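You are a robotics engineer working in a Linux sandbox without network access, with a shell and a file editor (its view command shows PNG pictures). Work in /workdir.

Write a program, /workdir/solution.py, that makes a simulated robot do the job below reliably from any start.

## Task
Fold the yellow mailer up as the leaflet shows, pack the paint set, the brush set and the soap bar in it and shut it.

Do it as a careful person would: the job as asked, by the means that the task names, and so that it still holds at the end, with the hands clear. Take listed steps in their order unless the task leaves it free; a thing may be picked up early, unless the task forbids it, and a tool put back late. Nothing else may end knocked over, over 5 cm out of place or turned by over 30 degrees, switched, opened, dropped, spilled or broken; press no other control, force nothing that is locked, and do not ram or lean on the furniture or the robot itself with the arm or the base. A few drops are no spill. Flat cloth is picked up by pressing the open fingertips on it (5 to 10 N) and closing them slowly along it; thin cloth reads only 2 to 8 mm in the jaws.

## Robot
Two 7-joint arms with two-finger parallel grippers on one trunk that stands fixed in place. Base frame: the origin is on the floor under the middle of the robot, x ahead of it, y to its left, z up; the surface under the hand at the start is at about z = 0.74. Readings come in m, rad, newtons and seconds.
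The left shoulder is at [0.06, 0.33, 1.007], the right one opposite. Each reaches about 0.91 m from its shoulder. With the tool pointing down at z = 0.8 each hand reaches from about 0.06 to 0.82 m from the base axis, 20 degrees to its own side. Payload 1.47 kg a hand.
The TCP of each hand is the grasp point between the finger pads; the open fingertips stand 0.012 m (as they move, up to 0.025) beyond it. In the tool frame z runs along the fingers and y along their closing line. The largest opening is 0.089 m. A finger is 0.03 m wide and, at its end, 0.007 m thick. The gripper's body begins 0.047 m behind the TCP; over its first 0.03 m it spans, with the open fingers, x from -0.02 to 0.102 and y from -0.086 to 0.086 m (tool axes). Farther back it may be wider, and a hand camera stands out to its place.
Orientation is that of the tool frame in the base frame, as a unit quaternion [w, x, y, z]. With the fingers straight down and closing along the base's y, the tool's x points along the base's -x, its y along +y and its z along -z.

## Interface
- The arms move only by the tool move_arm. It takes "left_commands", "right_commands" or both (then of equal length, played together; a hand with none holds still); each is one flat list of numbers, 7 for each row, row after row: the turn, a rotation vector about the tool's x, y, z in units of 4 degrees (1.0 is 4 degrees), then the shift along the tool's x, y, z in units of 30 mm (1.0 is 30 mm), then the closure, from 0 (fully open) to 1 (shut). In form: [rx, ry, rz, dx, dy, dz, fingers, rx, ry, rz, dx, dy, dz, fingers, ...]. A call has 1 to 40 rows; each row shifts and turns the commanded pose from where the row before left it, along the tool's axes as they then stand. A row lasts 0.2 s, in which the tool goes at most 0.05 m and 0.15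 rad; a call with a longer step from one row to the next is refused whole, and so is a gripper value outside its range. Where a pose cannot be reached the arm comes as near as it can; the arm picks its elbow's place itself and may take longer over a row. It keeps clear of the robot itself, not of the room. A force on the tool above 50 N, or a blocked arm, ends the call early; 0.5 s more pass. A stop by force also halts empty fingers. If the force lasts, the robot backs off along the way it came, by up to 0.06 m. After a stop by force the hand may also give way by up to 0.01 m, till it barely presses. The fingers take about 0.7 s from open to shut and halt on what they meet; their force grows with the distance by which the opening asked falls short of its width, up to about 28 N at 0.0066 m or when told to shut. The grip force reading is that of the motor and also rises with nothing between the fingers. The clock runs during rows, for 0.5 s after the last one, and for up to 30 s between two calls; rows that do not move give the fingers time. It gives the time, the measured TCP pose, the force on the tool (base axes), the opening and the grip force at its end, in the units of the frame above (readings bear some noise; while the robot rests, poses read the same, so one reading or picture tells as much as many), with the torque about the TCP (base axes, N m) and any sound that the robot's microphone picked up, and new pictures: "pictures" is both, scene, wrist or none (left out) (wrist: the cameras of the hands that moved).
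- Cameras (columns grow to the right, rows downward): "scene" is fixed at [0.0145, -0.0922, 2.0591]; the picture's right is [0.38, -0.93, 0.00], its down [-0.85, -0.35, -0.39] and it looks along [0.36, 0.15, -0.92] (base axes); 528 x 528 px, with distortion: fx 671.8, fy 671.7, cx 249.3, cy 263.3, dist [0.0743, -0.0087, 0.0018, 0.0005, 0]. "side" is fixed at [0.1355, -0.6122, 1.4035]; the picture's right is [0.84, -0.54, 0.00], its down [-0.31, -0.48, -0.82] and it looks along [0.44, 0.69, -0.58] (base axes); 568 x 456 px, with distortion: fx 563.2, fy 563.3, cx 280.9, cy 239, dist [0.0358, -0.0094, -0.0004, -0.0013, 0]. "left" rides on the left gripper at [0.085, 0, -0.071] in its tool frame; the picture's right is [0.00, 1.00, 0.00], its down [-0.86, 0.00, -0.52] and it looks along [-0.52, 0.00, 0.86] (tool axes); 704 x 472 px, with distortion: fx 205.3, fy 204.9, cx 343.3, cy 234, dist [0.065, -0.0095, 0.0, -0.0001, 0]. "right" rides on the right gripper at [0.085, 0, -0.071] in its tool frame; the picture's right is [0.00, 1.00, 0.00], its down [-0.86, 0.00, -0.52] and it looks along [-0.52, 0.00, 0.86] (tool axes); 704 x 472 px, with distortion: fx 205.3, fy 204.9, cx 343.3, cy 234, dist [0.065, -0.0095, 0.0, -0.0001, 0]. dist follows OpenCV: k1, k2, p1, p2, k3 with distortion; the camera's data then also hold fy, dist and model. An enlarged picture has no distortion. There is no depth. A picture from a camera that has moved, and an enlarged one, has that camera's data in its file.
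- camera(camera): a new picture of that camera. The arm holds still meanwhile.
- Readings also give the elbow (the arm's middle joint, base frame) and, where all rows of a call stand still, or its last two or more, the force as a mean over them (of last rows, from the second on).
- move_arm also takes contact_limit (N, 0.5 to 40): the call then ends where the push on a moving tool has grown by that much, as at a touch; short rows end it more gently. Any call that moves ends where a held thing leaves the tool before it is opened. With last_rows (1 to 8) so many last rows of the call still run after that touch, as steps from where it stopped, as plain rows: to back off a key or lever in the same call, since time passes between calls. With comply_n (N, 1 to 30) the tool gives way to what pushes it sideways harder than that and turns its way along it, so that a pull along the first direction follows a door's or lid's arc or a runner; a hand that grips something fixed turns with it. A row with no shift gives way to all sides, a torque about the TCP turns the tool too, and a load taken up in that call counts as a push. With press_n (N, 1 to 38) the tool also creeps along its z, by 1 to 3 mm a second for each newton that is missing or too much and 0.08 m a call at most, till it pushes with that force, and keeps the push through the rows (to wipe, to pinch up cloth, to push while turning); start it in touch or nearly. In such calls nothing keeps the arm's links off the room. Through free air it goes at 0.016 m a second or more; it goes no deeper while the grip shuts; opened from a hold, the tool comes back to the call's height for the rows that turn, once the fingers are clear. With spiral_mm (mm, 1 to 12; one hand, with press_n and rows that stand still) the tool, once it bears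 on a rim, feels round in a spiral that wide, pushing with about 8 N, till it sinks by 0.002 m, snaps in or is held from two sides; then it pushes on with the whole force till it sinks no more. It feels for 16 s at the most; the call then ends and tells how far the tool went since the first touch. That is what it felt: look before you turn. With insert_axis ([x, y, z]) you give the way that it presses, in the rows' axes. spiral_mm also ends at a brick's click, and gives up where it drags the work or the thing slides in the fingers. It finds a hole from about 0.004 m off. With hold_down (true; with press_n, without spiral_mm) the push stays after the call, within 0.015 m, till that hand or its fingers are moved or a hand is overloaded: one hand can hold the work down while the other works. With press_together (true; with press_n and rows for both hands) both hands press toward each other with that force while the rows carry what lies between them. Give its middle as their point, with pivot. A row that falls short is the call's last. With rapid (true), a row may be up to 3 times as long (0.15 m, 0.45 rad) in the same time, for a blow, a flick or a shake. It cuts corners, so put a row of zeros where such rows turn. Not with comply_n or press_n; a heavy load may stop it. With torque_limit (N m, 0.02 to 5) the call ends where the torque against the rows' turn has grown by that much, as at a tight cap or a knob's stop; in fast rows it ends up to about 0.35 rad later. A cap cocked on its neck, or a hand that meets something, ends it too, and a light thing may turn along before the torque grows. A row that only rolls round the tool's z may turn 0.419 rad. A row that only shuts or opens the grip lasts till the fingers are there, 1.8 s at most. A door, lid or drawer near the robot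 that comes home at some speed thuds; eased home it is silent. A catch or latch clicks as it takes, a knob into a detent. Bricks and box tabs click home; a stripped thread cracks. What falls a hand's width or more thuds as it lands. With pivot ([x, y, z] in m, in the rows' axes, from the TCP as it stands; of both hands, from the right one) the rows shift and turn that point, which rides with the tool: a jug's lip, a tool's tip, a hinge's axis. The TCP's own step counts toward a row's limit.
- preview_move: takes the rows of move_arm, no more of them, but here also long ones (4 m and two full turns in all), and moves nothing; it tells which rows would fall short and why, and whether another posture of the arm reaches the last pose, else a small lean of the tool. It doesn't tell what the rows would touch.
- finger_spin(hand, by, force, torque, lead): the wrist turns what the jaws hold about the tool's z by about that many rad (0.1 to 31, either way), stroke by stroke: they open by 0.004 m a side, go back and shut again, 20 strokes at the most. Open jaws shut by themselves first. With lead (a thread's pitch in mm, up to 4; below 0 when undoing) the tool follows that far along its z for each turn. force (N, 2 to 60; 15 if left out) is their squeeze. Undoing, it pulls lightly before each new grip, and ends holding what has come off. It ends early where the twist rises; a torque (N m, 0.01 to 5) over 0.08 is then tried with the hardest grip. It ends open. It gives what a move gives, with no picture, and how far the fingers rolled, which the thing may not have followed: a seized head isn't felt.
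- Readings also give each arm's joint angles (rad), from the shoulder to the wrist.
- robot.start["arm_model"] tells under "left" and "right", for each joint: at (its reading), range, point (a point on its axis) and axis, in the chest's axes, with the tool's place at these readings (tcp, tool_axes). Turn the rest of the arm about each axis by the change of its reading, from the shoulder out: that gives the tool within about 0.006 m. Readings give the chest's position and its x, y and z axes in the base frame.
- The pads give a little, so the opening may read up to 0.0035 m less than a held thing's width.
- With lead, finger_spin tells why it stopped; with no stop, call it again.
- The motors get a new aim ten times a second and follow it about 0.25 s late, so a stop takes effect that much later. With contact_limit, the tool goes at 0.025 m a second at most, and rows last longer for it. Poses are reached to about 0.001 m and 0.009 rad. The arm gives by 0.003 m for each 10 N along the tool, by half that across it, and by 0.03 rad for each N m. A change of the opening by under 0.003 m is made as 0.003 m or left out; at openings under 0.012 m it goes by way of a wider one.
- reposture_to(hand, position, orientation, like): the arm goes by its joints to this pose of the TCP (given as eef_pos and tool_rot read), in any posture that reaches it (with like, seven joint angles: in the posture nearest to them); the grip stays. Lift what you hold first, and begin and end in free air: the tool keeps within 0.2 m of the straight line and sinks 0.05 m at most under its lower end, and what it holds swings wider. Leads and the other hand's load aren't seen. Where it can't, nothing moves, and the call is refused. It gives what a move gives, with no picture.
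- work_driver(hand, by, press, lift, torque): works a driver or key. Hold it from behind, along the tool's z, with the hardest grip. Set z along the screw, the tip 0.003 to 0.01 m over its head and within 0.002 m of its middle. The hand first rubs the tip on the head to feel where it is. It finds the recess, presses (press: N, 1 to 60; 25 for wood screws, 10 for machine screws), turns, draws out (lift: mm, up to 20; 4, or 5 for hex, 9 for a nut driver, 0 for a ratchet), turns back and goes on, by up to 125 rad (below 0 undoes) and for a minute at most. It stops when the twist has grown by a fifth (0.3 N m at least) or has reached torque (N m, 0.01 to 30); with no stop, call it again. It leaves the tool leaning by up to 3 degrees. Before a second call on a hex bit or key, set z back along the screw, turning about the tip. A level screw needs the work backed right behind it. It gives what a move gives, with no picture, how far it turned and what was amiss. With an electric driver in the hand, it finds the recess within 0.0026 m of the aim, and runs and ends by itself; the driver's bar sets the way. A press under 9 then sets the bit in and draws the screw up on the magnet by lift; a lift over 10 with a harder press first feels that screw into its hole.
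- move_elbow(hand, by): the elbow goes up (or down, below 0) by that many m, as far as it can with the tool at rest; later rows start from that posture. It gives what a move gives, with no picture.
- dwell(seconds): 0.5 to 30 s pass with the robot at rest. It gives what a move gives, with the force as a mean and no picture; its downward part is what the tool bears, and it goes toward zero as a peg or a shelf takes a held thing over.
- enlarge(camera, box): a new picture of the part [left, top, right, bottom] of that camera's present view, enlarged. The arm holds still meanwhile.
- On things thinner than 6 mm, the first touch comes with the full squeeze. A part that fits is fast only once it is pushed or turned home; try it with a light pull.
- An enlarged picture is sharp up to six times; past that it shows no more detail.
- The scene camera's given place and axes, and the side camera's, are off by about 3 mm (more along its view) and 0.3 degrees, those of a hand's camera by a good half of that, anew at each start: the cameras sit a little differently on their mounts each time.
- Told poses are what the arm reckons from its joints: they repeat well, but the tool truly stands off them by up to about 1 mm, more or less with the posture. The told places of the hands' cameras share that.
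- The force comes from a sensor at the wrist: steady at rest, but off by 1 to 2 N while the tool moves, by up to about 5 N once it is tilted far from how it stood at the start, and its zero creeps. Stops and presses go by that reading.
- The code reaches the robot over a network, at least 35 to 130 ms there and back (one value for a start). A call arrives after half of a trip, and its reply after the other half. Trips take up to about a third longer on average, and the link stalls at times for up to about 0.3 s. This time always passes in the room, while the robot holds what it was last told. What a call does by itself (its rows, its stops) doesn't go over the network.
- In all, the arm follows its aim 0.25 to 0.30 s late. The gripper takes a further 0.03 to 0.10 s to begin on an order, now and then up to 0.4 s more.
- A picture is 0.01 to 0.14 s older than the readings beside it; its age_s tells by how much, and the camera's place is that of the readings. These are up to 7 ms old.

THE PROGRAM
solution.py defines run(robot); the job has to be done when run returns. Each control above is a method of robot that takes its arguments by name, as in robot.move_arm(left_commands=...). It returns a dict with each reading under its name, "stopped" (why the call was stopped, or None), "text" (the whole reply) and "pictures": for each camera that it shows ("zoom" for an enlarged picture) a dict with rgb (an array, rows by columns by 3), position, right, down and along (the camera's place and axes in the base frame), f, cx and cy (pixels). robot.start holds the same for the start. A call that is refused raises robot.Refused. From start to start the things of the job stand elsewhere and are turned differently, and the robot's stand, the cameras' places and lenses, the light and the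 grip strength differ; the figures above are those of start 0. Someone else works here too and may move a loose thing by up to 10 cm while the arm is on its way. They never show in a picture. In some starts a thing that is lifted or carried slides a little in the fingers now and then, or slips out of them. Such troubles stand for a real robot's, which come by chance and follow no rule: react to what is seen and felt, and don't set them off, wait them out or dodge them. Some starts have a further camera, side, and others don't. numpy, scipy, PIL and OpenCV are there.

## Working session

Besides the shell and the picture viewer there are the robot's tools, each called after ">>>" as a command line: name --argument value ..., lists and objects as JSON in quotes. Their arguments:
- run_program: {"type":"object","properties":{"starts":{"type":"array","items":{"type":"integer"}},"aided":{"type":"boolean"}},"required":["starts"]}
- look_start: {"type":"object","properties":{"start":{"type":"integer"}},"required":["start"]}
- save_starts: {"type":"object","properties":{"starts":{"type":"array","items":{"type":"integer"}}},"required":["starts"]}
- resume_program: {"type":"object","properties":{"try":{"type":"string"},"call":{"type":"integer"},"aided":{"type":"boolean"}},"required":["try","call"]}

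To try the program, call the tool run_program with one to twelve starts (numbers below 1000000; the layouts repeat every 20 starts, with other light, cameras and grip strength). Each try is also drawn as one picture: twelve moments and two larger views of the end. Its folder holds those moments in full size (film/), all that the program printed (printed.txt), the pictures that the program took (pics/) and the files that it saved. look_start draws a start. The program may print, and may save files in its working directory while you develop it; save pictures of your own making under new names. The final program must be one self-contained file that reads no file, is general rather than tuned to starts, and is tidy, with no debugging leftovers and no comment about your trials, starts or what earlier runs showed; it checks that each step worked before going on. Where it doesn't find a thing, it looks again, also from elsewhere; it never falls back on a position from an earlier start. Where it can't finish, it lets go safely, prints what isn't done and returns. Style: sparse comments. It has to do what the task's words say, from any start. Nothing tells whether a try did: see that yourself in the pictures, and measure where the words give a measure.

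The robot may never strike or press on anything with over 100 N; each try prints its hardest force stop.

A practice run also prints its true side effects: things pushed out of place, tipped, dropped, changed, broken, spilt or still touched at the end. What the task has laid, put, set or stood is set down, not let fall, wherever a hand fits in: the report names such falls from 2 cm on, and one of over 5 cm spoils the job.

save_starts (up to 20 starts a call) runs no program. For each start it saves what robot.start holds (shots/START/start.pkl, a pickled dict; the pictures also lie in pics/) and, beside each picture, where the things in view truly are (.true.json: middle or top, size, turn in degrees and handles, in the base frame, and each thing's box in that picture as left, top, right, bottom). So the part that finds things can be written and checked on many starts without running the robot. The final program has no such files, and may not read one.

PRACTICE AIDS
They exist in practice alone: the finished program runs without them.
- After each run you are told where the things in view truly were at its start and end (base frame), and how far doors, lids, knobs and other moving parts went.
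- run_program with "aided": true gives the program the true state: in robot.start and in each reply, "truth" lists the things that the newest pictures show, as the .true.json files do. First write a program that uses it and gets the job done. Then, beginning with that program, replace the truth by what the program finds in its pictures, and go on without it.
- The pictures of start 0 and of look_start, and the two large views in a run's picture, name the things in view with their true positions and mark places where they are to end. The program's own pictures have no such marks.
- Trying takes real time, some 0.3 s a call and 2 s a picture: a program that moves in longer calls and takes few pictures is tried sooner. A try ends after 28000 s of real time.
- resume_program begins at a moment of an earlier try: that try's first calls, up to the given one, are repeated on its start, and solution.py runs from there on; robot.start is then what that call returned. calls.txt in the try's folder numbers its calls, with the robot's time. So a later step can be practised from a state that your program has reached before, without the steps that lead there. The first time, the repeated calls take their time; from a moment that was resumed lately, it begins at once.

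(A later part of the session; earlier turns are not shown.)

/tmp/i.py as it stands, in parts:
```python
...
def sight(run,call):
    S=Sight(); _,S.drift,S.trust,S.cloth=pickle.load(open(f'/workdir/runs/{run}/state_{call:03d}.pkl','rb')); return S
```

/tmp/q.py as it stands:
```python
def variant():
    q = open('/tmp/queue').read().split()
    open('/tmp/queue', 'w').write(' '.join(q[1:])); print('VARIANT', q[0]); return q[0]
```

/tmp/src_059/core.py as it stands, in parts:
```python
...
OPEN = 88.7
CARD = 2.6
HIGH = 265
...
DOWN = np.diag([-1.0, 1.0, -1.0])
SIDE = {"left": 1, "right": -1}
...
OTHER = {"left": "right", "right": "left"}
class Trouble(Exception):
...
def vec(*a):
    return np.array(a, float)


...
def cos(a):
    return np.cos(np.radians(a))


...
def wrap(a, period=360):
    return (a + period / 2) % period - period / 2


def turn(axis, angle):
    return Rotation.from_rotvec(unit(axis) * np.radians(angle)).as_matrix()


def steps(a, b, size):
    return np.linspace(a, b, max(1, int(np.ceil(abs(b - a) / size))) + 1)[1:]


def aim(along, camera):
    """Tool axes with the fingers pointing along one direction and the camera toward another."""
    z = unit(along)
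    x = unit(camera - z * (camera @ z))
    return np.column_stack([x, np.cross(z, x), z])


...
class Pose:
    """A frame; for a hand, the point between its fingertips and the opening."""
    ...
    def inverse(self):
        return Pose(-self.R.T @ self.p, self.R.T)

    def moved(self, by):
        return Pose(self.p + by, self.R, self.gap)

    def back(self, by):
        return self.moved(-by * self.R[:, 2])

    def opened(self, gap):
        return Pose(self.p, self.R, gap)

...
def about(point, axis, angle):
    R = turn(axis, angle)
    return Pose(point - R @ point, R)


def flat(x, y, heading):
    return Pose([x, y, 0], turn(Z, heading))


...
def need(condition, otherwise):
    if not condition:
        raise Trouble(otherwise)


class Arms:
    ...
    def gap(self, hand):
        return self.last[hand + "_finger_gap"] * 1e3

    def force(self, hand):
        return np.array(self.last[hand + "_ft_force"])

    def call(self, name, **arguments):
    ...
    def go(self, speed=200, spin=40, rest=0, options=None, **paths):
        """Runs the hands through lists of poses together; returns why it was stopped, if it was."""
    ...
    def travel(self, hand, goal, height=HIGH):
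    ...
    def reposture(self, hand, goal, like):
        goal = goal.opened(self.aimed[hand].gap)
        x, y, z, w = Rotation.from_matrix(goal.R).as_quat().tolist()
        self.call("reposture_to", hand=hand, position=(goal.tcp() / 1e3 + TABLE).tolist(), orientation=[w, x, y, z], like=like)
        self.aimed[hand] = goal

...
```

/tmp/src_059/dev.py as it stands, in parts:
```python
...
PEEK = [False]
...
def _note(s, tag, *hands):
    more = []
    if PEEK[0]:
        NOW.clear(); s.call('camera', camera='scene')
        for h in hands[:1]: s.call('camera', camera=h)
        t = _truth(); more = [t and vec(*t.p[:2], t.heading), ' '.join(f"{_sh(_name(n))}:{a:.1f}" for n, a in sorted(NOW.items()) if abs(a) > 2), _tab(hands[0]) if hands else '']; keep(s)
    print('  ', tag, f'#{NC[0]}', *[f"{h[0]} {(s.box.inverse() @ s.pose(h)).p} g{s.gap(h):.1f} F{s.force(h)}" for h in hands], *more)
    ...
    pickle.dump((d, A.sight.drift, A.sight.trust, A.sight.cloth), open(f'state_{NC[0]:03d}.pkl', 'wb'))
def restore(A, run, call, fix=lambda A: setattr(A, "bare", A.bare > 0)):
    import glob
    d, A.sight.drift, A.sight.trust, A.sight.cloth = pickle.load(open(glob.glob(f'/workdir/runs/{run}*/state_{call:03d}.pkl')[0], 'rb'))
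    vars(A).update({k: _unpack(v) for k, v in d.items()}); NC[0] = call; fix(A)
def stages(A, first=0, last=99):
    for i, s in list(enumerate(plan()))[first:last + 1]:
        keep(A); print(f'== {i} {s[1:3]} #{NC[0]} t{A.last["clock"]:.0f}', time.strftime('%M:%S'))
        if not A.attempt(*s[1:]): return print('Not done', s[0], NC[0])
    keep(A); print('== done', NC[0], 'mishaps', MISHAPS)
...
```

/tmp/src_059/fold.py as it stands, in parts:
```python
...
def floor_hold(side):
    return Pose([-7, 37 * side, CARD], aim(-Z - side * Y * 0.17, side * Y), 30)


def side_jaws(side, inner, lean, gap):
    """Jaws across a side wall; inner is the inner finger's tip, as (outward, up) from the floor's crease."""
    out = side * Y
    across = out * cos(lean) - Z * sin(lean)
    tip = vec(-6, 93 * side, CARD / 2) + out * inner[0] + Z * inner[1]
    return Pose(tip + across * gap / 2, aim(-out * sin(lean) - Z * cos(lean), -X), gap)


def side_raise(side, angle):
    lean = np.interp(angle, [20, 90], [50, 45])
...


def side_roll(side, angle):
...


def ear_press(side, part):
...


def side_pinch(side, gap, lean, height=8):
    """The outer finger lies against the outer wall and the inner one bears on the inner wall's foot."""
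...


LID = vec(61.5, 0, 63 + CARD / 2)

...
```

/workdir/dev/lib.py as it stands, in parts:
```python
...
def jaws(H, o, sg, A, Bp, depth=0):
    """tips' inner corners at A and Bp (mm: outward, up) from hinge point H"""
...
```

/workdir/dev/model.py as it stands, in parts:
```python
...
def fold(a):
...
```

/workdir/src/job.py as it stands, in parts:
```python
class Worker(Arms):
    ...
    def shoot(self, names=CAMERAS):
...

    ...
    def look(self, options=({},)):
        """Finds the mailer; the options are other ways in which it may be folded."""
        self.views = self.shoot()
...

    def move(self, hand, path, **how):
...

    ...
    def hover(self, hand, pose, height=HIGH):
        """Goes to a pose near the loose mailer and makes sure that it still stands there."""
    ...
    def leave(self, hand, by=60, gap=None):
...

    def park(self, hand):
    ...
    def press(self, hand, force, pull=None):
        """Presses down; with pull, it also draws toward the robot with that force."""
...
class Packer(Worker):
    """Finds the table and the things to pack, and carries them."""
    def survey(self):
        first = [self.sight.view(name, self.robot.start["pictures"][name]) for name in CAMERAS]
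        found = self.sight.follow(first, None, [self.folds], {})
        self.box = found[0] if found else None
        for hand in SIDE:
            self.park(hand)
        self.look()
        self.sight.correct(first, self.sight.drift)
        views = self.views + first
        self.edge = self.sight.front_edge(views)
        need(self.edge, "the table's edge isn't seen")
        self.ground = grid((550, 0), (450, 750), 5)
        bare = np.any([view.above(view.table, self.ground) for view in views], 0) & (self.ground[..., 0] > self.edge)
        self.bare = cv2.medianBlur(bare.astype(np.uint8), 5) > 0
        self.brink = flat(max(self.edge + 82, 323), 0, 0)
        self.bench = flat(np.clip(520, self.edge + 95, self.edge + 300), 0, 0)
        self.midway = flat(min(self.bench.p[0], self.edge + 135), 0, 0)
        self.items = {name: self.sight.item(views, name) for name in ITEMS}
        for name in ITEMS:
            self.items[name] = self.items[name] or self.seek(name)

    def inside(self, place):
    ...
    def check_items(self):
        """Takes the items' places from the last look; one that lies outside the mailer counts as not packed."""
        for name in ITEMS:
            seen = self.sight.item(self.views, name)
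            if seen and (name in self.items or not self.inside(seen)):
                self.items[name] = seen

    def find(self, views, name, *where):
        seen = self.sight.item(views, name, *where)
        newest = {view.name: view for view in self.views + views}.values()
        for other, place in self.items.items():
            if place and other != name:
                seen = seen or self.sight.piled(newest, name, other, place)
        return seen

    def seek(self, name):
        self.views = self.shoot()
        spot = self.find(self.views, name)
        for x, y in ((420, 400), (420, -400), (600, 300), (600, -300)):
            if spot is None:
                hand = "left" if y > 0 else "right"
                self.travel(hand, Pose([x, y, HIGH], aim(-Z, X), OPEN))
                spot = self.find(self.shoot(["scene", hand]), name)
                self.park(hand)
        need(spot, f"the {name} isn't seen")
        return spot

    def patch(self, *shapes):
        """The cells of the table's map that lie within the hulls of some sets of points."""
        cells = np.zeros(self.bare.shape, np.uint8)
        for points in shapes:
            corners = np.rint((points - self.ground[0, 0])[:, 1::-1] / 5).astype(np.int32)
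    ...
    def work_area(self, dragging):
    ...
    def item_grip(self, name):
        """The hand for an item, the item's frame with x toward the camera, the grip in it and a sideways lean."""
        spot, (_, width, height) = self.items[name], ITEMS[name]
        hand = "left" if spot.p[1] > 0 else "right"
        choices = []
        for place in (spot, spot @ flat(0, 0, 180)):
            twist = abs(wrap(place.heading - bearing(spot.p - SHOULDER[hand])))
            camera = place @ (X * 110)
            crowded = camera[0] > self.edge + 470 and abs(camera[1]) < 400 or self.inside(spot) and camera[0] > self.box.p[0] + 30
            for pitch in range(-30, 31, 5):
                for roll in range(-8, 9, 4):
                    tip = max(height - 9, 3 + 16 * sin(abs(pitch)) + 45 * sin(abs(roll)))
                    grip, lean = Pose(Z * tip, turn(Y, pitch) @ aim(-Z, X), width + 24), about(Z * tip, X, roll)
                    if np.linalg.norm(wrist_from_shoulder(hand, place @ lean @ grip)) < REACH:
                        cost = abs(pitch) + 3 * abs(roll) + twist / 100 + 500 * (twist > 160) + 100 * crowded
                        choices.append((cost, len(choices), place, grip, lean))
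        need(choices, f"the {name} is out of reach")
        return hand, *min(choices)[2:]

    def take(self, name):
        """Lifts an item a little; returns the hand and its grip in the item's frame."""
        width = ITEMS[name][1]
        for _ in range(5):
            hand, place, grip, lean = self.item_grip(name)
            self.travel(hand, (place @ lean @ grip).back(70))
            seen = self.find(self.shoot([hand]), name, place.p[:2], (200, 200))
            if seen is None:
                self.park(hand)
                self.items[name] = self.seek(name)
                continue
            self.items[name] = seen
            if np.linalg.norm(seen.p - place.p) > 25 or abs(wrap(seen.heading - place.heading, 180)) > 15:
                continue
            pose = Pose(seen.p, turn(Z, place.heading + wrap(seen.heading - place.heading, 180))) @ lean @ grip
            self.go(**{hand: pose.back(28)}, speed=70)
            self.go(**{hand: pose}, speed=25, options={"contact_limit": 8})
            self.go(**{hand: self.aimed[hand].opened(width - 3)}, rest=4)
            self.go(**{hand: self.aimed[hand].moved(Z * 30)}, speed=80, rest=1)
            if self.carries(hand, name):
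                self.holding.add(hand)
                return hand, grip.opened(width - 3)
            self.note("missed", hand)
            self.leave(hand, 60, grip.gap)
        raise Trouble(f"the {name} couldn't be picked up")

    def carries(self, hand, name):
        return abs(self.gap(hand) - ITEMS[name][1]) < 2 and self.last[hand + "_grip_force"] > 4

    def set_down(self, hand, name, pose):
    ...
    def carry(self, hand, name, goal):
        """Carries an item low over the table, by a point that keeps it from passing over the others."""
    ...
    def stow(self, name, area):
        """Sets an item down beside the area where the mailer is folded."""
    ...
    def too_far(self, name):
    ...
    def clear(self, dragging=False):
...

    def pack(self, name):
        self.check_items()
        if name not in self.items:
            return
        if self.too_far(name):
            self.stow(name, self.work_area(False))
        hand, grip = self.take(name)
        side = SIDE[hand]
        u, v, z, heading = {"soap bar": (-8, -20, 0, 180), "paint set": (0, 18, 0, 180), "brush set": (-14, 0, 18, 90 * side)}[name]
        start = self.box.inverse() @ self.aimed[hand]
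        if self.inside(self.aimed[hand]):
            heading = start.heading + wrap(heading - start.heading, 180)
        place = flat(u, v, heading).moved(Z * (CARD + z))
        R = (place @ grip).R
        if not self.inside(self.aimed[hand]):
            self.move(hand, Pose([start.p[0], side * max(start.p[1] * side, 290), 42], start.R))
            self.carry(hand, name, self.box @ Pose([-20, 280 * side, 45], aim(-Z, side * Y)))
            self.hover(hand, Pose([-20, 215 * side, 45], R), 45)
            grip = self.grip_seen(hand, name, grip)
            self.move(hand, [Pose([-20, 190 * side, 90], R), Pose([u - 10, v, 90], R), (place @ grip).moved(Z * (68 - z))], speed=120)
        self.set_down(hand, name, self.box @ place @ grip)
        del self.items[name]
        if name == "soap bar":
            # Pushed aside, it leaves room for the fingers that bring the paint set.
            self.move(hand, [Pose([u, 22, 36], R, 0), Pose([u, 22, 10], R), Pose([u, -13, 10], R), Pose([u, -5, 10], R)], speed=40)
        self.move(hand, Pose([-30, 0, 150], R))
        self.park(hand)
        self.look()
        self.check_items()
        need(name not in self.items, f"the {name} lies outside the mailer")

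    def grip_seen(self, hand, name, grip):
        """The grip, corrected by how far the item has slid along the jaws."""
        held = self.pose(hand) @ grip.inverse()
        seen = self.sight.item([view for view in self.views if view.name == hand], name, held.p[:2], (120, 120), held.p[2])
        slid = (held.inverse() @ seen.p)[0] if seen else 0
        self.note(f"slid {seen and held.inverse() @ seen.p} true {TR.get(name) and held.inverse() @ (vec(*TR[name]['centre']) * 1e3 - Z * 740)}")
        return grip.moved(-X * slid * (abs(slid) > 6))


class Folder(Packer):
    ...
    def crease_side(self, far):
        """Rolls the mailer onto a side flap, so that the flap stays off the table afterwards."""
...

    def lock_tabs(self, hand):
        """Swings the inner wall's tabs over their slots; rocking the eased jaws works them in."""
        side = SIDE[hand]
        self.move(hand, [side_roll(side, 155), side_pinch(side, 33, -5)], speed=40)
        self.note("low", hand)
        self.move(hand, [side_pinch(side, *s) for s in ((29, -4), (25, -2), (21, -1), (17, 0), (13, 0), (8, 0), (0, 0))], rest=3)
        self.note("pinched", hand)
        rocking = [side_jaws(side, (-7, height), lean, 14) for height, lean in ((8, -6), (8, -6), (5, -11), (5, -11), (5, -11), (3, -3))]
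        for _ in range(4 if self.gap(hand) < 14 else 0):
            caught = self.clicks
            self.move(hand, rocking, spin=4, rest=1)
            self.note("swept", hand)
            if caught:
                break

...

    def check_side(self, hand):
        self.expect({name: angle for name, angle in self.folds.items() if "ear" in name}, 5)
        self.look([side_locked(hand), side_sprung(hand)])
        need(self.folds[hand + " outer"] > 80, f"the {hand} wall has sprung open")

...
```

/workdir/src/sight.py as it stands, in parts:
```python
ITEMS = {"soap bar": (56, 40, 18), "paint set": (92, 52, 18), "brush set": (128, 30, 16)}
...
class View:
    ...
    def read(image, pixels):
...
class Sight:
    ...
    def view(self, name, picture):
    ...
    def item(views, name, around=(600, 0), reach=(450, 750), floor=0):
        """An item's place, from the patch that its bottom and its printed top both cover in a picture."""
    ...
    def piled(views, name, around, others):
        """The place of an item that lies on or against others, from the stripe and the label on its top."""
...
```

```bash
cd /workdir && python3 - <<'E'
p='src/job.py'; s=open(p).read()
def rep(a,b):
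    global s
    assert s.count(a)==1,(s.count(a),a)
    s=s.replace(a,b)
rep('''        self.items = {name: self.sight.item(views, name) for name in ITEMS}
''','''        self.items, self.packed = {name: self.sight.item(views, name) for name in ITEMS}, {}
''')
rep('''                self.items[name] = seen

    def find(self, views, name, *where):
        seen = self.sight.item(views, name, *where)
        newest = {view.name: view for view in self.views + views}.values()
        for other, place in self.items.items():
            if place and other != name:
                seen = seen or self.sight.piled(newest, name, other, place)
        return seen

    def seek(self, name):
        self.views = self.shoot()
        spot = self.find(self.views, name)
        for x, y in ((420, 400), (420, -400), (600, 300), (600, -300)):
            if spot is None:
                hand = "left" if y > 0 else "right"
                self.travel(hand, Pose([x, y, HIGH], aim(-Z, X), OPEN))
                spot = self.find(self.shoot(["scene", hand]), name)
                self.park(hand)
''','''                self.items[name] = seen

    def find(self, views, name, *where):
        seen = self.sight.item(views, name, *where)
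        newest = {view.name: view for view in self.views + views}.values()
        loose = {other: place for other, place in self.items.items() if place and other != name}
        if not seen or self.inside(seen):
            packed = {other: self.box @ place for other, place in self.packed.items() if other != name}
            seen = self.sight.piled(newest, name, self.box @ (Z * CARD), packed) or seen
        for place in loose.values():
            seen = seen or self.sight.piled(newest, name, place.p * (1, 1, 0), loose)
        return seen

    def seek(self, name):
        self.views = self.shoot()
        spot = self.find(self.views, name)
        lookouts = [Pose([x, y, HIGH], aim(-Z, X), OPEN) for x, y in ((420, 400), (420, -400), (600, 300), (600, -300))]
        if self.folds["back"] > 45:
            lookouts.insert(0, self.box @ Pose([-15, 10, 100], aim(-Z, -X), 60))
        for pose in lookouts:
            if spot is None:
                hand = "left" if pose.p[1] > -200 else "right"
                self.travel(hand, pose)
                spot = self.find(self.shoot(["scene", hand]), name)
                self.park(hand)
''')
rep('''grip, lean = Pose(Z * tip, turn(Y, pitch) @ aim(-Z, X), width + 24), about(Z * tip, X, roll)''',
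    '''grip, lean = Pose(Z * tip, turn(Y, pitch) @ aim(-Z, X), gap), about(Z * tip, X, roll)''')
rep('''        choices = []
        for place in (spot,''','''        gap = width + (13 if self.inside(spot) else 24)
        choices = []
        for place in (spot,''')
rep('''            pose = Pose(seen.p, turn(Z, place.heading''','''            if self.inside(seen) and self.make_room(hand, name):
                continue
            pose = Pose(seen.p, turn(Z, place.heading''')
rep('''        for _ in range(5):
            hand, place, grip, lean''','''        for _ in range(7):
            hand, place, grip, lean''')
rep('''    def carries(self, hand, name):''','''    def make_room(self, hand, name):
        """Drags things inside the mailer by their tops until the jaws fit round the item; tells whether it moved any."""
        spot, goal = self.box.inverse() @ self.items[name], slot(name, hand)
        if name == "paint set" and self.packed["soap bar"].p[1] > -55:
            spot, goal = self.packed["soap bar"], flat(-8, -62, 0)
            self.packed["soap bar"] = spot.moved((goal.p - spot.p) * (1, 1, 0))
        elif np.abs(spot.p - goal.p)[:2].max() < 14:
            return False
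        top = Pose(spot.p + Z * 17, aim(-Z, -X), 0)
        self.travel(hand, (self.box @ top).back(25), 100)
        self.move(hand, top.back(-6), speed=25, options={"contact_limit": 4})
        pressed = self.aimed[hand].back(-2)
        self.go(**{hand: [pressed, pressed.moved(self.box.R @ (goal.p - spot.p) * (1, 1, 0))]}, speed=25)
        self.leave(hand, 70)
        return True

    def carries(self, hand, name):''')
a=s.index('    def pack(self, name):'); b=s.index('    def grip_seen')
s=s[:a]+'''    def pack(self, name):
        self.check_items()
        if name not in self.items:
            return
        if self.too_far(name):
            self.stow(name, self.work_area(False))
        hand, grip = self.take(name)
        side, place = SIDE[hand], slot(name, hand)
        u, v, _ = place.p
        start = self.box.inverse() @ self.aimed[hand]
        if self.inside(self.aimed[hand]):
            place = Pose(place.p, turn(Z, start.heading + wrap(place.heading - start.heading, 180)))
        R = (place @ grip).R
        if not self.inside(self.aimed[hand]):
            self.move(hand, Pose([start.p[0], side * max(start.p[1] * side, 290), 42], start.R))
            self.carry(hand, name, self.box @ Pose([-20, 280 * side, 45], aim(-Z, side * Y)))
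            self.hover(hand, Pose([-20, 215 * side, 45], R), 45)
            grip = self.grip_seen(hand, name, grip)
            over = [Pose([-20, 190 * side, 88], R), Pose([u - 10, v, 88], R), (place @ grip).moved(Z * (70 - place.p[2]))]
            self.move(hand, over + [(place @ grip).moved(Z * 30)], speed=140)
        self.set_down(hand, name, self.box @ place @ grip)
        del self.items[name]
        self.packed[name] = place
        if name == "soap bar":
            # Pushed aside, it leaves room for the fingers that bring the paint set.
            self.move(hand, [Pose([u, 22, 36], R, 0), Pose([u, 22, 10], R), Pose([u, -13, 10], R), Pose([u, -5, 10], R)], speed=40)
            self.packed[name] = place.moved(-Y * 23)
        self.move(hand, Pose([-30, 0, 150], R))
        self.park(hand)
        self.look()
        self.check_items()
        need(name not in self.items, f"the {name} lies outside the mailer")

'''+s[b:]
a=s.index('    def lock_tabs'); b=s.index('    def check_side')
s=s[:a]+'''    def roll(self, hand, path):
        need(not self.move(hand, path, speed=40, options={"contact_limit": 11}), f"the {hand} inner wall is stuck")

    def press_ears(self, hand):
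        """Pressing on the far ears holds the mailer and pulls the front and back walls upright."""
        self.travel(hand, self.box @ ear_press(SIDE[hand], 0).moved(Z * 5), 90)
        self.move(hand, [ear_press(SIDE[hand], t) for t in np.linspace(0, 1, 6)], speed=15)
        self.press(hand, 14)
        need(self.force(hand)[2] > 5, f"the {hand} ears aren't held down")

    def lock_tabs(self, hand):
        """Swings the inner wall's tabs over their slots; rocking the eased jaws works them in."""
        side = SIDE[hand]
        self.roll(hand, [side_roll(side, 155), side_pinch(side, 33, -5)])
        self.note("low", hand, OTHER[hand])
        self.move(hand, [side_pinch(side, *s) for s in ((29, -4), (25, -2), (21, -1), (17, 0), (13, 0), (8, 0), (0, 0))], rest=3)
        self.note("pinched", hand, OTHER[hand])
        rocking = [side_jaws(side, (-7, height), lean, 14) for height, lean in ((8, -6), (8, -6), (5, -11), (5, -11), (5, -11), (3, -3))]
        for _ in range(3 if self.gap(hand) < 14 else 0):
            caught = self.clicks
            self.move(hand, rocking, spin=4, rest=1)
            self.note("swept", hand, OTHER[hand])
            if caught:
                break

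    def roll_side(self, hand):
        side, holder = SIDE[hand], OTHER[hand]
        rolled = self.folds[hand + " top"] + self.folds[hand + " inner"] > 70
        bare_ears = self.folds[holder + " inner"] < 45
        self.clear()
        if self.folds[hand + " outer"] < 15:
            self.crease_side(hand)
        self.hover(holder, floor_hold(-side).back(80), 100)
        if rolled and bare_ears:
            self.press_ears(holder)
        else:
            self.move(holder, floor_hold(-side).back(10), speed=80)
            self.move(holder, floor_hold(-side), speed=25)
            self.press(holder, 18)
        first = side_raise(side, 10).moved(side * Y * 30)
        if rolled:
            first = side_roll(side, 60).opened(OPEN).moved(side * Y * 60 * cos(self.folds[hand + " outer"]))
        self.go(**{hand: self.aimed[hand].opened(first.gap)})
        self.reposture(hand, self.box @ first.moved(Z * 150 + side * Y * 30), [-1.6, 1.3, 1.2, 2.45, -0.7, 0.7, -2.9])
        self.move(hand, first.moved(Z * 25))
        self.move(hand, [first] + [side_raise(side, a) for a in np.arange(10, 91, 10) if not rolled], speed=70)
        self.move(hand, [side_roll(side, a) for a in steps(50 if rolled else 0, 85, 10)], speed=40)
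        if bare_ears and not rolled:
            self.press_ears(holder)
        self.note("held", hand, holder)
        self.roll(hand, [side_roll(side, a) for a in steps(85, 145, 10)])
        self.clicks, holding = 0, self.aimed[holder]
        # Where the tabs don't catch, the mailer is set free to centre itself in the jaws.
        for lift in (0, 20, 0, 20, 0):
            self.go(**{holder: holding.moved(Z * lift)}, speed=20)
            self.lock_tabs(hand)
            if self.clicks:
                break
        self.move(hand, side_pinch(side, 32, 0, 12).moved(side * Y * 8), speed=30)
        self.leave(hand, 70)
        self.leave(holder, 70)
        if not self.clicks:
            self.check_side(hand)
        self.move(hand, [Pose([-4, 89 * side, z], DOWN, 0) for z in (82, 80, 78, 76, 66)], speed=30)
        self.press(hand, 27)
        self.note("seated", hand)
        need(self.clicks or self.pose(hand).p[2] < 66.4, f"the {hand} wall's tabs aren't in their slots")
        self.leave(hand, 50)
        self.park(holder)
        self.park(hand)
        self.check_side(hand)

'''+s[b:]
open(p,'w').write(s)
p='src/fold.py'; s=open(p).read()
rep('''LID = vec(''','''def slot(name, hand):
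    """Where an item is set down in the mailer."""
    u, v, z, heading = {"soap bar": (-8, -20, 0, 180), "paint set": (0, 18, 0, 180), "brush set": (-14, 0, 18, 90 * SIDE[hand])}[name]
    return flat(u, v, heading).moved(Z * (CARD + z))


LID = vec(''')
open(p,'w').write(s)
p='src/dev.py'; s=open(p).read()
rep('''fix=lambda A: setattr(A, "bare", A.bare > 0)''','''fix=lambda A: vars(A).setdefault("packed", {})''')
rep('''        for h in hands[:1]: s.call('camera', camera=h)''','''        for h in hands: s.call('camera', camera=h)''')
rep('''    if PEEK[0]:
''','''    if PEEK[0] is True or PEEK[0] and tag in PEEK[0]:
''')
open(p,'w').write(s)
E
(cat <<'E'
def trial(A):
    restore(A,'065_start25',235); PEEK[0]=True; stages(A,5,5)
E
) | ./mk
```

```text
(no output)
```

>>> resume_program --try "065_start25" --call 235 --aided true

```text
start 25: the program ran to its end; ended at 555 s after 53 calls; force stops 0; side effects: none; picture: runs/067_start25/film.png
truly, at the start (base frame, m): yellow mailer middle [0.525, -0.076, 0.741], turned -88.0 degrees; paint set middle [0.626, 0.279, 0.749], turned -51.0 degrees; yellow mailer inside top [0.529, -0.076, 0.743], turned -88.0 degrees; brush set middle [0.714, -0.3, 0.748], turned -80.0 degrees; soap bar middle [0.684, 0.174, 0.749], turned -9.0 degrees; yellow mailer right front ear middle [0.438, -0.197, 0.741], turned to -0.0 degrees (shut 90.0, open 0.0); yellow mailer right wall top middle [0.532, -0.236, 0.741], turned to 0.0 degrees (shut 90.0, open 0.0); yellow mailer right outer wall middle [0.53, -0.201, 0.741], turned to 0.0 degrees (shut 90.0, open 0.0); yellow mailer right inner wall middle [0.533, -0.27, 0.741], turned to 0.0 degrees (shut 90.0, open 0.0); yellow mailer front wall middle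 [0.432, -0.08, 0.741], turned to 0.0 degrees (shut 90.0, open 0.0); yellow mailer right back ear middle [0.621, -0.189, 0.741], turned to 0.0 degrees (shut 90.0, open 0.0); yellow mailer left inner wall middle [0.517, 0.118, 0.741], turned to 0.0 degrees (shut 90.0, open 0.0); yellow mailer left wall top middle [0.518, 0.084, 0.741], turned to 0.0 degrees (shut 90.0, open 0.0); yellow mailer left front ear middle [0.428, 0.037, 0.741], turned to -0.0 degrees (shut 90.0, open 0.0); yellow mailer back wall middle [0.618, -0.072, 0.741], turned to -0.0 degrees (shut 90.0, open 0.0); yellow mailer left outer wall middle [0.519, 0.049, 0.741], turned to 0.0 degrees (shut 90.0, open 0.0)
truly, at the end (base frame, m): yellow mailer middle [0.524, -0.001, 0.741], turned -89.0 degrees; paint set middle [0.521, 0.506, 0.749], turned 0.0 degrees; yellow mailer inside top [0.528, -0.001, 0.743], turned -89.0 degrees; brush set middle [0.522, -0.41, 0.748], turned 0.0 degrees; soap bar middle [0.522, 0.411, 0.749], turned 0.0 degrees; yellow mailer left inner wall middle [0.522, 0.193, 0.742], turned to 0.0 degrees (shut 90.0, open 0.0); yellow mailer left lid wing middle [0.586, 0.105, 0.865], turned to -0.7 degrees (shut 90.0, open 0.0); yellow mailer right lid wing middle [0.588, -0.106, 0.865], turned to 0.3 degrees (shut 90.0, open 0.0); yellow mailer left wall top middle [0.522, 0.159, 0.742], turned to -0.0 degrees (shut 90.0, open 0.0); yellow mailer right wall top middle [0.526, -0.091, 0.804], turned to 91.1 degrees (shut 90.0, open 0.0); yellow mailer left front ear middle [0.489, 0.093, 0.772], turned to 79.0 degrees (shut 90.0, open 0.0); yellow mailer right front ear middle [0.492, -0.092, 0.772], turned to 89.5 degrees (shut 90.0, open 0.0); yellow mailer right outer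 wall middle [0.526, -0.095, 0.773], turned to 89.6 degrees (shut 90.0, open 0.0); yellow mailer left outer wall middle [0.523, 0.124, 0.742], turned to 0.2 degrees (shut 90.0, open 0.0); yellow mailer right inner wall middle [0.526, -0.088, 0.773], turned to 88.2 degrees (shut 90.0, open 0.0); yellow mailer left back ear middle [0.557, 0.092, 0.772], turned to 83.0 degrees (shut 90.0, open 0.0)
truly, parts that move: yellow mailer right front ear turns from 90 (shut) to 0 (open) degrees: -0 at the start, -0 to 90.1 on the way, 89.5 at the end; yellow mailer right wall top turns from 90 (shut) to 0 (open) degrees: 0 at the start, 0 to 92.2 on the way, 91.1 at the end; yellow mailer right outer wall turns from 90 (shut) to 0 (open) degrees: 0 at the start, 0 to 90.4 on the way, 89.6 at the end; yellow mailer right inner wall turns from 90 (shut) to 0 (open) degrees: 0 at the start, 0 to 109.6 on the way, 88.2 at the end; yellow mailer front wall turns from 90 (shut) to 0 (open) degrees: 0 at the start, 0 to 90.3 on the way, 90.3 at the end; yellow mailer right back ear turns from 90 (shut) to 0 (open) degrees: 0 at the start, 0 to 90.1 on the way, 89.5 at the end; yellow mailer left inner wall turns from 90 (shut) to 0 (open) degrees: 0 at the start, 0 to 0 on the way, 0 at the end; yellow mailer left wall top turns from 90 (shut) to 0 (open) degrees: 0 at the start, 0 to 0 on the way, -0 at the end
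== done 288 mishaps []
```

```bash
cd /workdir && dev/log 067 | cut -c1-300
```

```text
#### runs/067_start25
== 5 ('roll_side', ('right',)) #235 t480 35:32
  look #239 0.89 [521.6  -2.2   1. ] err [-0.4 -0.2  0. ]  back:79 front:80 lbe:82 lfe:80/84 rfe:82 ri:60/68
   held #254 r [ -5.7 -71.2  57. ] g67.6 F[ 0.1 -0.9  2. ] l [ 3.  93.6 49. ] g29.2 F[-0.5  0.3  8.4] [522.  -2.   1.] lbe:84.3 lfe:81.5 rbe:89.1 rfe:88.9 ri:60.2 ro:81.0 rt:53.8 TAB v36.3 z52.0
   low #260 r [ -5.4 -81.4   8.5] g32.4 F[-0.6 -0.4  1.4] l [ 2.9 93.7 48.8] g29.2 F[ 0.  -0.2  7.6] [522.  -2.   1.] front:89.6 lbe:84.2 lfe:81.4 rbe:89.8 rfe:89.8 ri:83.8 ro:90.2 rt:77.1 TAB v65.3 z5.5
   pinched #264 r [ -5.9 -88.3   9.1] g9.2 F[1.  2.2 2.4] l [ 2.9 93.8 48.4] g29.2 F[-0.1  0.1  7.3] [521.  -1.   1.] front:90.0 lbe:85.5 lfe:82.8 rbe:89.6 rfe:89.6 ri:109.5 ro:90.0 rt:70.6 TAB v86.5 z2.8
 #265 SOUND heard: click, click
   swept #268 r [ -5.9 -91.9   4.7] g13.6 F[ 0.1  0.3 -0.1] l [ 2.7 93.5 48.3] g29.2 F[-0.2 -0.4  7.2] [522.  -2.   1.] front:90.1 lbe:84.3 lfe:81.4 rbe:89.6 rfe:89.6 ri:98.7 ro:89.7 rt:81.4 TAB v86.2 z1.6
   swept #272 r [ -6.4 -91.9   4.9] g13.6 F[-0.2  0.5  0.3] l [ 2.6 93.6 48.2] g29.2 F[-0.3  0.   7.1] [523.  -2.   2.] front:90.3 lbe:84.0 lfe:81.0 rbe:89.6 rfe:89.6 ri:97.0 ro:89.7 rt:83.1 TAB v86.2 z1.4
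   seated #281 r [ -3.9 -86.2  65.2] g0.0 F[-7.2 -4.8 25.3] [525.  -1.   1.] front:90.3 lbe:83.0 lfe:79.0 rbe:90.1 rfe:90.1 ri:88.1 ro:90.4 rt:92.2 TAB v86.3 z0.2
 #285 reposture right [ 0.1 -0.3 -0.5  2.3  0.4  1.4  1.1]
  look #288 0.92 [525.7  -1.9   1. ] err [ 1.7 -0.9 -0. ]  lbe:83 lfe:79/84 ro:90/94
== done 288 mishaps []
```

```bash
cd /workdir; cat > /tmp/drop.py <<'E'
def dropper(A, u, v, z=88):
    orig = A.grip_seen
    def hook(hand, name, grip):
        A.grip_seen = orig; side = SIDE[hand]; R = (A.box.inverse() @ A.aimed[hand]).R
        A.move(hand, [Pose([-20, 190 * side, 88], R), Pose([u, v, z], R)], speed=140)
        A.move(hand, Pose([u, v, z], R, ITEMS[name][1] + 12), rest=3) if A.holding.discard(hand) is None else 0
        raise Trouble('test drop')
    A.grip_seen = hook
E
echo "0,14 -12,55" > /tmp/queue
(cat /tmp/q.py /tmp/drop.py; cat <<'E'
def trial(A):
    restore(A,'059_start29',338); A.packed={'soap bar': slot('soap bar','left').moved(-Y*23)}
    dropper(A,*eval(variant())); stages(A,8,8)
E
) | ./mk
```

```text
(no output)
```

>>> resume_program --try "059_start29" --call 338 --aided true

```text
start 29: the program crashed; ended at 698 s after 0 calls; force stops 0; side effects: none; picture: runs/068_start29/film.png
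truly, at the start (base frame, m): yellow mailer middle [0.59, 0.009, 0.741], turned -129.0 degrees; paint set middle [0.59, 0.293, 0.749], turned 24.0 degrees; yellow mailer inside top [0.593, 0.006, 0.743], turned -129.0 degrees; brush set middle [0.58, -0.431, 0.748], turned 9.0 degrees; soap bar middle [0.772, 0.337, 0.749], turned 107.0 degrees; yellow mailer left front ear middle [0.594, 0.158, 0.741], turned to -0.0 degrees (shut 90.0, open 0.0); yellow mailer front wall middle [0.519, 0.068, 0.741], turned to 0.0 degrees (shut 90.0, open 0.0); yellow mailer right inner wall middle [0.467, -0.141, 0.741], turned to 0.0 degrees (shut 90.0, open 0.0); yellow mailer right wall top middle [0.489, -0.115, 0.741], turned to 0.0 degrees (shut 90.0, open 0.0); yellow mailer right outer wall middle [0.511, -0.088, 0.741], turned to 0.0 degrees (shut 90.0, open 0.0); yellow mailer left outer wall middle [0.67, 0.106, 0.741], turned to 0.0 degrees (shut 90.0, open 0.0); yellow mailer left wall top middle [0.692, 0.132, 0.741], turned to 0.0 degrees (shut 90.0, open 0.0); yellow mailer right front ear middle [0.445, -0.023, 0.741], turned to -0.0 degrees (shut 90.0, open 0.0); yellow mailer right back ear middle [0.587, -0.14, 0.741], turned to 0.0 degrees (shut 90.0, open 0.0); yellow mailer left inner wall middle [0.714, 0.159, 0.741], turned to 0.0 degrees (shut 90.0, open 0.0); yellow mailer right lid wing middle [0.667, -0.19, 0.741], turned to 0.0 degrees (shut 90.0, open 0.0)
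truly, at the end (base frame, m): yellow mailer middle [0.522, -0.001, 0.741], turned -89.0 degrees; paint set middle [0.523, 0.411, 0.749], turned 0.0 degrees; yellow mailer inside top [0.526, -0.001, 0.743], turned -89.0 degrees; brush set middle [0.58, -0.431, 0.748], turned 9.0 degrees; soap bar middle [0.517, -0.042, 0.752], turned 0.0 degrees; yellow mailer left lid wing middle [0.584, 0.106, 0.865], turned to -0.9 degrees (shut 90.0, open 0.0); yellow mailer right lid wing middle [0.586, -0.105, 0.865], turned to 0.1 degrees (shut 90.0, open 0.0); yellow mailer left wall top middle [0.521, 0.09, 0.804], turned to 91.7 degrees (shut 90.0, open 0.0); yellow mailer left front ear middle [0.486, 0.089, 0.772], turned to 89.5 degrees (shut 90.0, open 0.0); yellow mailer right wall top middle [0.523, -0.091, 0.804], turned to 91.8 degrees (shut 90.0, open 0.0); yellow mailer left outer wall middle [0.521, 0.093, 0.773], turned to 89.6 degrees (shut 90.0, open 0.0); yellow mailer left inner wall middle [0.521, 0.086, 0.773], turned to 87.6 degrees (shut 90.0, open 0.0); yellow mailer right front ear middle [0.489, -0.091, 0.772], turned to 89.5 degrees (shut 90.0, open 0.0); yellow mailer right outer wall middle [0.523, -0.094, 0.773], turned to 89.6 degrees (shut 90.0, open 0.0); yellow mailer left back ear middle [0.555, 0.09, 0.772], turned to 89.5 degrees (shut 90.0, open 0.0); yellow mailer right inner wall middle [0.523, -0.087, 0.773], turned to 87.5 degrees (shut 90.0, open 0.0)
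truly, parts that move: yellow mailer left front ear turns from 90 (shut) to 0 (open) degrees: -0 at the start, -0.7 to 149.2 on the way, 89.5 at the end; yellow mailer front wall turns from 90 (shut) to 0 (open) degrees: 0 at the start, 0 to 134.7 on the way, 89.3 at the end; yellow mailer right inner wall turns from 90 (shut) to 0 (open) degrees: 0 at the start, 0 to 109.6 on the way, 87.5 at the end; yellow mailer right wall top turns from 90 (shut) to 0 (open) degrees: 0 at the start, -0.1 to 98 on the way, 91.8 at the end; yellow mailer right outer wall turns from 90 (shut) to 0 (open) degrees: 0 at the start, 0 to 92.9 on the way, 89.6 at the end; yellow mailer left outer wall turns from 90 (shut) to 0 (open) degrees: 0 at the start, 0 to 90.4 on the way, 89.6 at the end; yellow mailer left wall top turns from 90 (shut) to 0 (open) degrees: 0 at the start, -0.1 to 99.4 on the way, 91.7 at the end; yellow mailer right front ear turns from 90 (shut) to 0 (open) degrees: -0 at the start, -0.7 to 149.5 on the way, 89.5 at the end
Traceback (most recent call last):
  File "solution.py", line 1483, in run
    try: trial(A)
         ~~~~~^^^
  File "solution.py", line 1499, in trial
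    dropper(A,*eval(variant())); stages(A,8,8)
                                 ~~~~~~^^^^^^^
  File "solution.py", line 1466, in stages
    keep(A); print(f'== {i} {s[1:3]} #{NC[0]} t{A.last["clock"]:.0f}', time.strftime('%M:%S'))
    ~~~~^^^
  File "solution.py", line 1459, in keep
    pickle.dump((d, A.sight.drift, A.sight.trust, A.sight.cloth), open(f'state_{NC[0]:03d}.pkl', 'wb'))
    ~~~~~~~~~~~^^^^^^^^^^^^^^^^^^^^^^^^^^^^^^^^^^^^^^^^^^^^^^^^^^^^^^^^^^^^^^^^^^^^^^^^^^^^^^^^^^^^^^^^
AttributeError: Can't get local object 'dropper.<locals>.hook'
```

```bash
cd /workdir && dev/log 068 | cut -c1-260
```

```text
#### runs/068_start29
VARIANT 0,14
```

```bash
cd /workdir && cat > /tmp/drop.py <<'E'
def dropper(u, v, z=88):
    orig = Packer.grip_seen
    def hook(A, hand, name, grip):
        Packer.grip_seen = orig; side = SIDE[hand]; R = (A.box.inverse() @ A.aimed[hand]).R
        A.move(hand, [Pose([-20, 190 * side, 88], R), Pose([u, v, z], R)], speed=140)
        A.holding.discard(hand); A.move(hand, Pose([u, v, z], R, ITEMS[name][1] + 12), rest=3)
        raise Trouble('test drop')
    Packer.grip_seen = hook
E
echo "0,12 -12,55" > /tmp/queue
(cat /tmp/q.py /tmp/drop.py; cat <<'E'
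def trial(A):
    restore(A,'059_start29',338); A.packed={'soap bar': slot('soap bar','left').moved(-Y*23)}
    dropper(*eval(variant())); stages(A,8,8)
E
) | ./mk
```

```text
(no output)
```

>>> resume_program --try "059_start29" --call 338 --aided true

```text
start 29: the program ran to its end; ended at 1212 s after 294 calls; force stops 1, the hardest at 55 N; side effects: kit paints was dropped, not set down; paint set was let fall 7 cm into its place; picture: runs/069_start29/film.png
truly, at the start (base frame, m): yellow mailer middle [0.59, 0.009, 0.741], turned -129.0 degrees; paint set middle [0.59, 0.293, 0.749], turned 24.0 degrees; yellow mailer inside top [0.593, 0.006, 0.743], turned -129.0 degrees; brush set middle [0.58, -0.431, 0.748], turned 9.0 degrees; soap bar middle [0.772, 0.337, 0.749], turned 107.0 degrees; yellow mailer left front ear middle [0.594, 0.158, 0.741], turned to -0.0 degrees (shut 90.0, open 0.0); yellow mailer front wall middle [0.519, 0.068, 0.741], turned to 0.0 degrees (shut 90.0, open 0.0); yellow mailer right inner wall middle [0.467, -0.141, 0.741], turned to 0.0 degrees (shut 90.0, open 0.0); yellow mailer right wall top middle [0.489, -0.115, 0.741], turned to 0.0 degrees (shut 90.0, open 0.0); yellow mailer right outer wall middle [0.511, -0.088, 0.741], turned to 0.0 degrees (shut 90.0, open 0.0); yellow mailer left outer wall middle [0.67, 0.106, 0.741], turned to 0.0 degrees (shut 90.0, open 0.0); yellow mailer left wall top middle [0.692, 0.132, 0.741], turned to 0.0 degrees (shut 90.0, open 0.0); yellow mailer right front ear middle [0.445, -0.023, 0.741], turned to -0.0 degrees (shut 90.0, open 0.0); yellow mailer right back ear middle [0.587, -0.14, 0.741], turned to 0.0 degrees (shut 90.0, open 0.0);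 yellow mailer left inner wall middle [0.714, 0.159, 0.741], turned to 0.0 degrees (shut 90.0, open 0.0); yellow mailer right lid wing middle [0.667, -0.19, 0.741], turned to 0.0 degrees (shut 90.0, open 0.0)
truly, at the end (base frame, m): yellow mailer middle [0.548, 0.02, 0.742], turned -91.0 degrees; paint set middle [0.562, 0.023, 0.752], turned 179.0 degrees; yellow mailer inside top [0.552, 0.02, 0.743], turned -91.0 degrees; brush set middle [0.58, -0.431, 0.748], turned 9.0 degrees; soap bar middle [0.579, -0.025, 0.752], turned -1.0 degrees; yellow mailer left lid wing middle [0.586, 0.125, 0.86], turned to -0.5 degrees (shut 90.0, open 0.0); yellow mailer left wall top middle [0.549, 0.11, 0.804], turned to 94.9 degrees (shut 90.0, open 0.0); yellow mailer right lid wing middle [0.584, -0.086, 0.86], turned to -0.5 degrees (shut 90.0, open 0.0); yellow mailer left outer wall middle [0.549, 0.114, 0.773], turned to 89.6 degrees (shut 90.0, open 0.0); yellow mailer left inner wall middle [0.549, 0.107, 0.773], turned to 85.4 degrees (shut 90.0, open 0.0); yellow mailer tuck flap middle [0.562, 0.02, 0.942], turned to -26.4 degrees (shut 90.0, open 0.0); yellow mailer right wall top middle [0.547, -0.07, 0.804], turned to 94.9 degrees (shut 90.0, open 0.0); yellow mailer right outer wall middle [0.547, -0.073, 0.773], turned to 89.6 degrees (shut 90.0, open 0.0); yellow mailer right inner wall middle [0.547, -0.067, 0.773], turned to 85.4 degrees (shut 90.0, open 0.0); yellow mailer lid middle [0.585, 0.02, 0.859], turned to 24.2 degrees (shut 90.0, open 0.0); yellow mailer front wall middle [0.486, 0.021, 0.773], turned to 89.5 degrees (shut 90.0, open 0.0)
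truly, parts that move: yellow mailer left front ear turns from 90 (shut) to 0 (open) degrees: -0 at the start, -0 to 89.5 on the way, 89.5 at the end; yellow mailer front wall turns from 90 (shut) to 0 (open) degrees: 0 at the start, 0 to 89.5 on the way, 89.5 at the end; yellow mailer right inner wall turns from 90 (shut) to 0 (open) degrees: 0 at the start, 0 to 87.5 on the way, 85.4 at the end; yellow mailer right wall top turns from 90 (shut) to 0 (open) degrees: 0 at the start, 0 to 95 on the way, 94.9 at the end; yellow mailer right outer wall turns from 90 (shut) to 0 (open) degrees: 0 at the start, 0 to 89.6 on the way, 89.6 at the end; yellow mailer left outer wall turns from 90 (shut) to 0 (open) degrees: 0 at the start, 0 to 89.6 on the way, 89.6 at the end; yellow mailer left wall top turns from 90 (shut) to 0 (open) degrees: 0 at the start, 0 to 95 on the way, 94.9 at the end; yellow mailer right front ear turns from 90 (shut) to 0 (open) degrees: -0 at the start, -0 to 89.5 on the way, 89.5 at the end
Not done pack the paint set 632
```

```bash
cd /workdir && dev/log 069 | cut -c1-260
```

```text
#### runs/069_start29
VARIANT 0,12
== 8 ('pack', ('paint set',)) #338 t698 00:26
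   via 0 [500.8 279.6   0. ] from [523.  409.8  42. ] to [500.8 279.6  45. ] #345
  look #350 0.97 [522.8  -0.    1. ] err [ 0.8  1.  -0. ]  
pack: test drop
  MISHAP #353 l [524.8  12.2  88.4] g64.4 F[0.4 0.2 0.4] [ 0.3  0.5  0.3  1.8 -0.2  0.9 -2.4] r [ 399.6 -367.1  288.2] g88.8 F[-0.1  0.3 -0.3] [ 0.  -0.3 -0.4  2.2  0.4  1.5  1.1]
   truly  soap bar [517. -42.  12.] paint set [526.  12.  12.] brush set [ 580. -431.    8.]
  look #363 0.94 [523.9  -0.3   1. ] err [1.9 0.7 0. ]  ro:90/93
   missed #388 l [ 5.6  5.7 49.4] g49.3 F[ 0.1 -0.1  0.8]
   missed #402 l [ 9.   4.9 49.6] g49.3 F[0.1 0.2 0.7]
   missed #410 l [ 5.8  5.4 50. ] g49.6 F[ 0.2 -0.2  0.5]
   missed #418 l [10.3  5.6 50.6] g49.6 F[ 0.3 -0.2  0.5]
pack: the paint set couldn't be picked up
  MISHAP #420 l [533.9   5.6 110.2] g65.5 F[0.  0.3 0.9] [ 0.3  0.5  0.4  1.7 -0.2  1.  -2.3] r [ 400.3 -370.   265. ] g88.8 F[-0.1  0.2 -0.5] [ 0.  -0.3 -0.4  2.3  0.4  1.4  1.1]
   truly  soap bar [523. -42.  12.] paint set [533.   4.  12.] brush set [ 580. -431.    8.]
 #427 reposture left [ 0.1 -0.3 -0.5  2.3  0.4  1.4  1.1]
  look #431 0.94 [528.6  -4.3   0.3] err [ 1.6 -0.3  0.3]  
   missed #438 l [ 9.   8.3 50.5] g49.6 F[ 0.2 -0.4  0.6]
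   missed #446 l [11.1  9.1 49.6] g49.6 F[ 0.  -0.2  0.6]
   missed #460 l [ 7.8  8.1 49.5] g49.3 F[-0.1 -0.1  0.7]
   missed #468 l [12.1  8.6 50.6] g49.3 F[-0.3 -0.2  0.9]
   missed #482 l [ 9.  10.5 49.3] g49.3 F[-0.1 -0.4  0.7]
pack: the paint set couldn't be picked up
  MISHAP #484 l [537.6   6.5 109.2] g65.2 F[ 0.1 -0.3  0.7] [ 0.7  0.5 -0.1  1.7  0.   1.  -2.5] r [ 400.3 -370.   264.9] g88.8 F[-0.3  0.4  0. ] [-0.  -0.3 -0.4  2.3  0.4  1.4  1.1]
   truly  soap bar [528. -42.  12.] paint set [536.   5.  12.] brush set [ 580. -431.    8.]
  look #494 0.96 [533.    2.    0.3] err [2.  0.  0.3]  ro:90/94
   missed #507 l [ 8.7  6.9 50.5] g49.3 F[-0.1 -0.3  0.6]
   missed #515 l [ 6.3  6.1 49.3] g49.3 F[-0.1 -0.7  0.8]
   missed #529 l [12.6  9.1 49.5] g49.3 F[ 0.1 -0.3  0.9]
   missed #537 l [ 8.8 10.2 49.7] g49.3 F[ 0.2 -0.3  1. ]
   missed #545 l [12.   6.9 49.8] g49.6 F[ 0.1 -0.4  0.4]
pack: the paint set couldn't be picked up
  MISHAP #547 l [545.4   9.8 109.7] g65.5 F[ 0.3 -0.4  0.5] [ 0.6  0.5  0.   1.7 -0.   1.  -2.5] r [ 400.4 -369.9  264.7] g88.8 F[-0.2  0.4 -0.3] [-0.  -0.3 -0.4  2.3  0.4  1.4  1.1]
   truly  soap bar [535. -38.  12.] paint set [543.   8.  12.] brush set [ 580. -431.    8.]
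  look #557 0.97 [539.8   8.2   0.6] err [1.8 0.2 0.6]  
   missed #570 l [ 6.3  4.8 49.8] g49.3 F[ 0.3 -0.5  0.9]
   missed #584 l [ 9.5  8.5 49.5] g49.3 F[ 0.  -0.4  1.1]
   missed #592 l [11.6  9.9 49.9] g49.3 F[-0.1 -0.1  0.8]
pack: the paint set couldn't be picked up
  MISHAP #606 l [535.   28.   87.2] g0.0 F[ 0.  -0.3  0.3] [ 0.5  0.4  0.1  1.8 -0.   0.9 -2.5] r [ 400.4 -370.   264.8] g88.8 F[-0.4  0.2 -0.3] [-0.  -0.3 -0.4  2.3  0.4  1.4  1. ]
   truly  soap bar [542. -24.  12.] paint set [552.  23.  12.] brush set [ 580. -431.    8.]
  look #615 0.96 [548.6  21.9  -1.6] err [2.6 0.9 0.4]  ro:90/93
 #617 t1195 l [586.4  15.8 125.3] e[17.8 -4.  43.7] a5.2 F[ 0.3 -2.5  3. ] g64.4 stopped in row 1 (left hand): the force on the tool passed its limit at 55 N (the readings are from after the 
pack: stopped in row 1 (left hand): the force on the tool passed its limit at 55 N (the readings are from after the stop); the commanded pose is now the measured one
  MISHAP #617 l [586.4  15.8 125.3] g64.4 F[ 0.3 -2.5  3. ] [ 0.5  0.5  0.1  1.6 -0.1  0.9 -2.4] r [ 400.9 -370.5  264.8] g88.8 F[ 0.6  0.2 -0.4] [-0.  -0.3 -0.4  2.3  0.4  1.4  1. ]
   truly li:85 lt:95 lid:32 ri:85 rt:95 tuck:-34 soap bar [583. -25.  21.] paint set [567.  24.  27.] brush set [ 580. -431.    8.]
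  look #627 0.55 [548.6  21.9  -1.6] err [ 0.6  1.9 -0.6]  li:85/90 lt:95/89 lid:24/-0 ri:85/90 ro:90/93 rt:95/90 tuck:-26/-2
pack: the mailer isn't seen as it should be
  MISHAP #627 l [398.9 370.5 265.1] g88.8 F[ 0.2 -0.6  0.7] [-0.2 -0.3 -0.3  2.2  0.5  1.5  1. ] r [ 400.3 -370.   264.8] g88.8 F[-0.2  0.4 -0.4] [-0.  -0.3 -0.4  2.3  0.4  1.4  1. ]
   truly li:85 lt:95 lid:24 ri:85 rt:95 tuck:-26 soap bar [579. -25.  12.] paint set [562.  23.  12.] brush set [ 580. -431.    8.]
Not done pack the paint set 632
```

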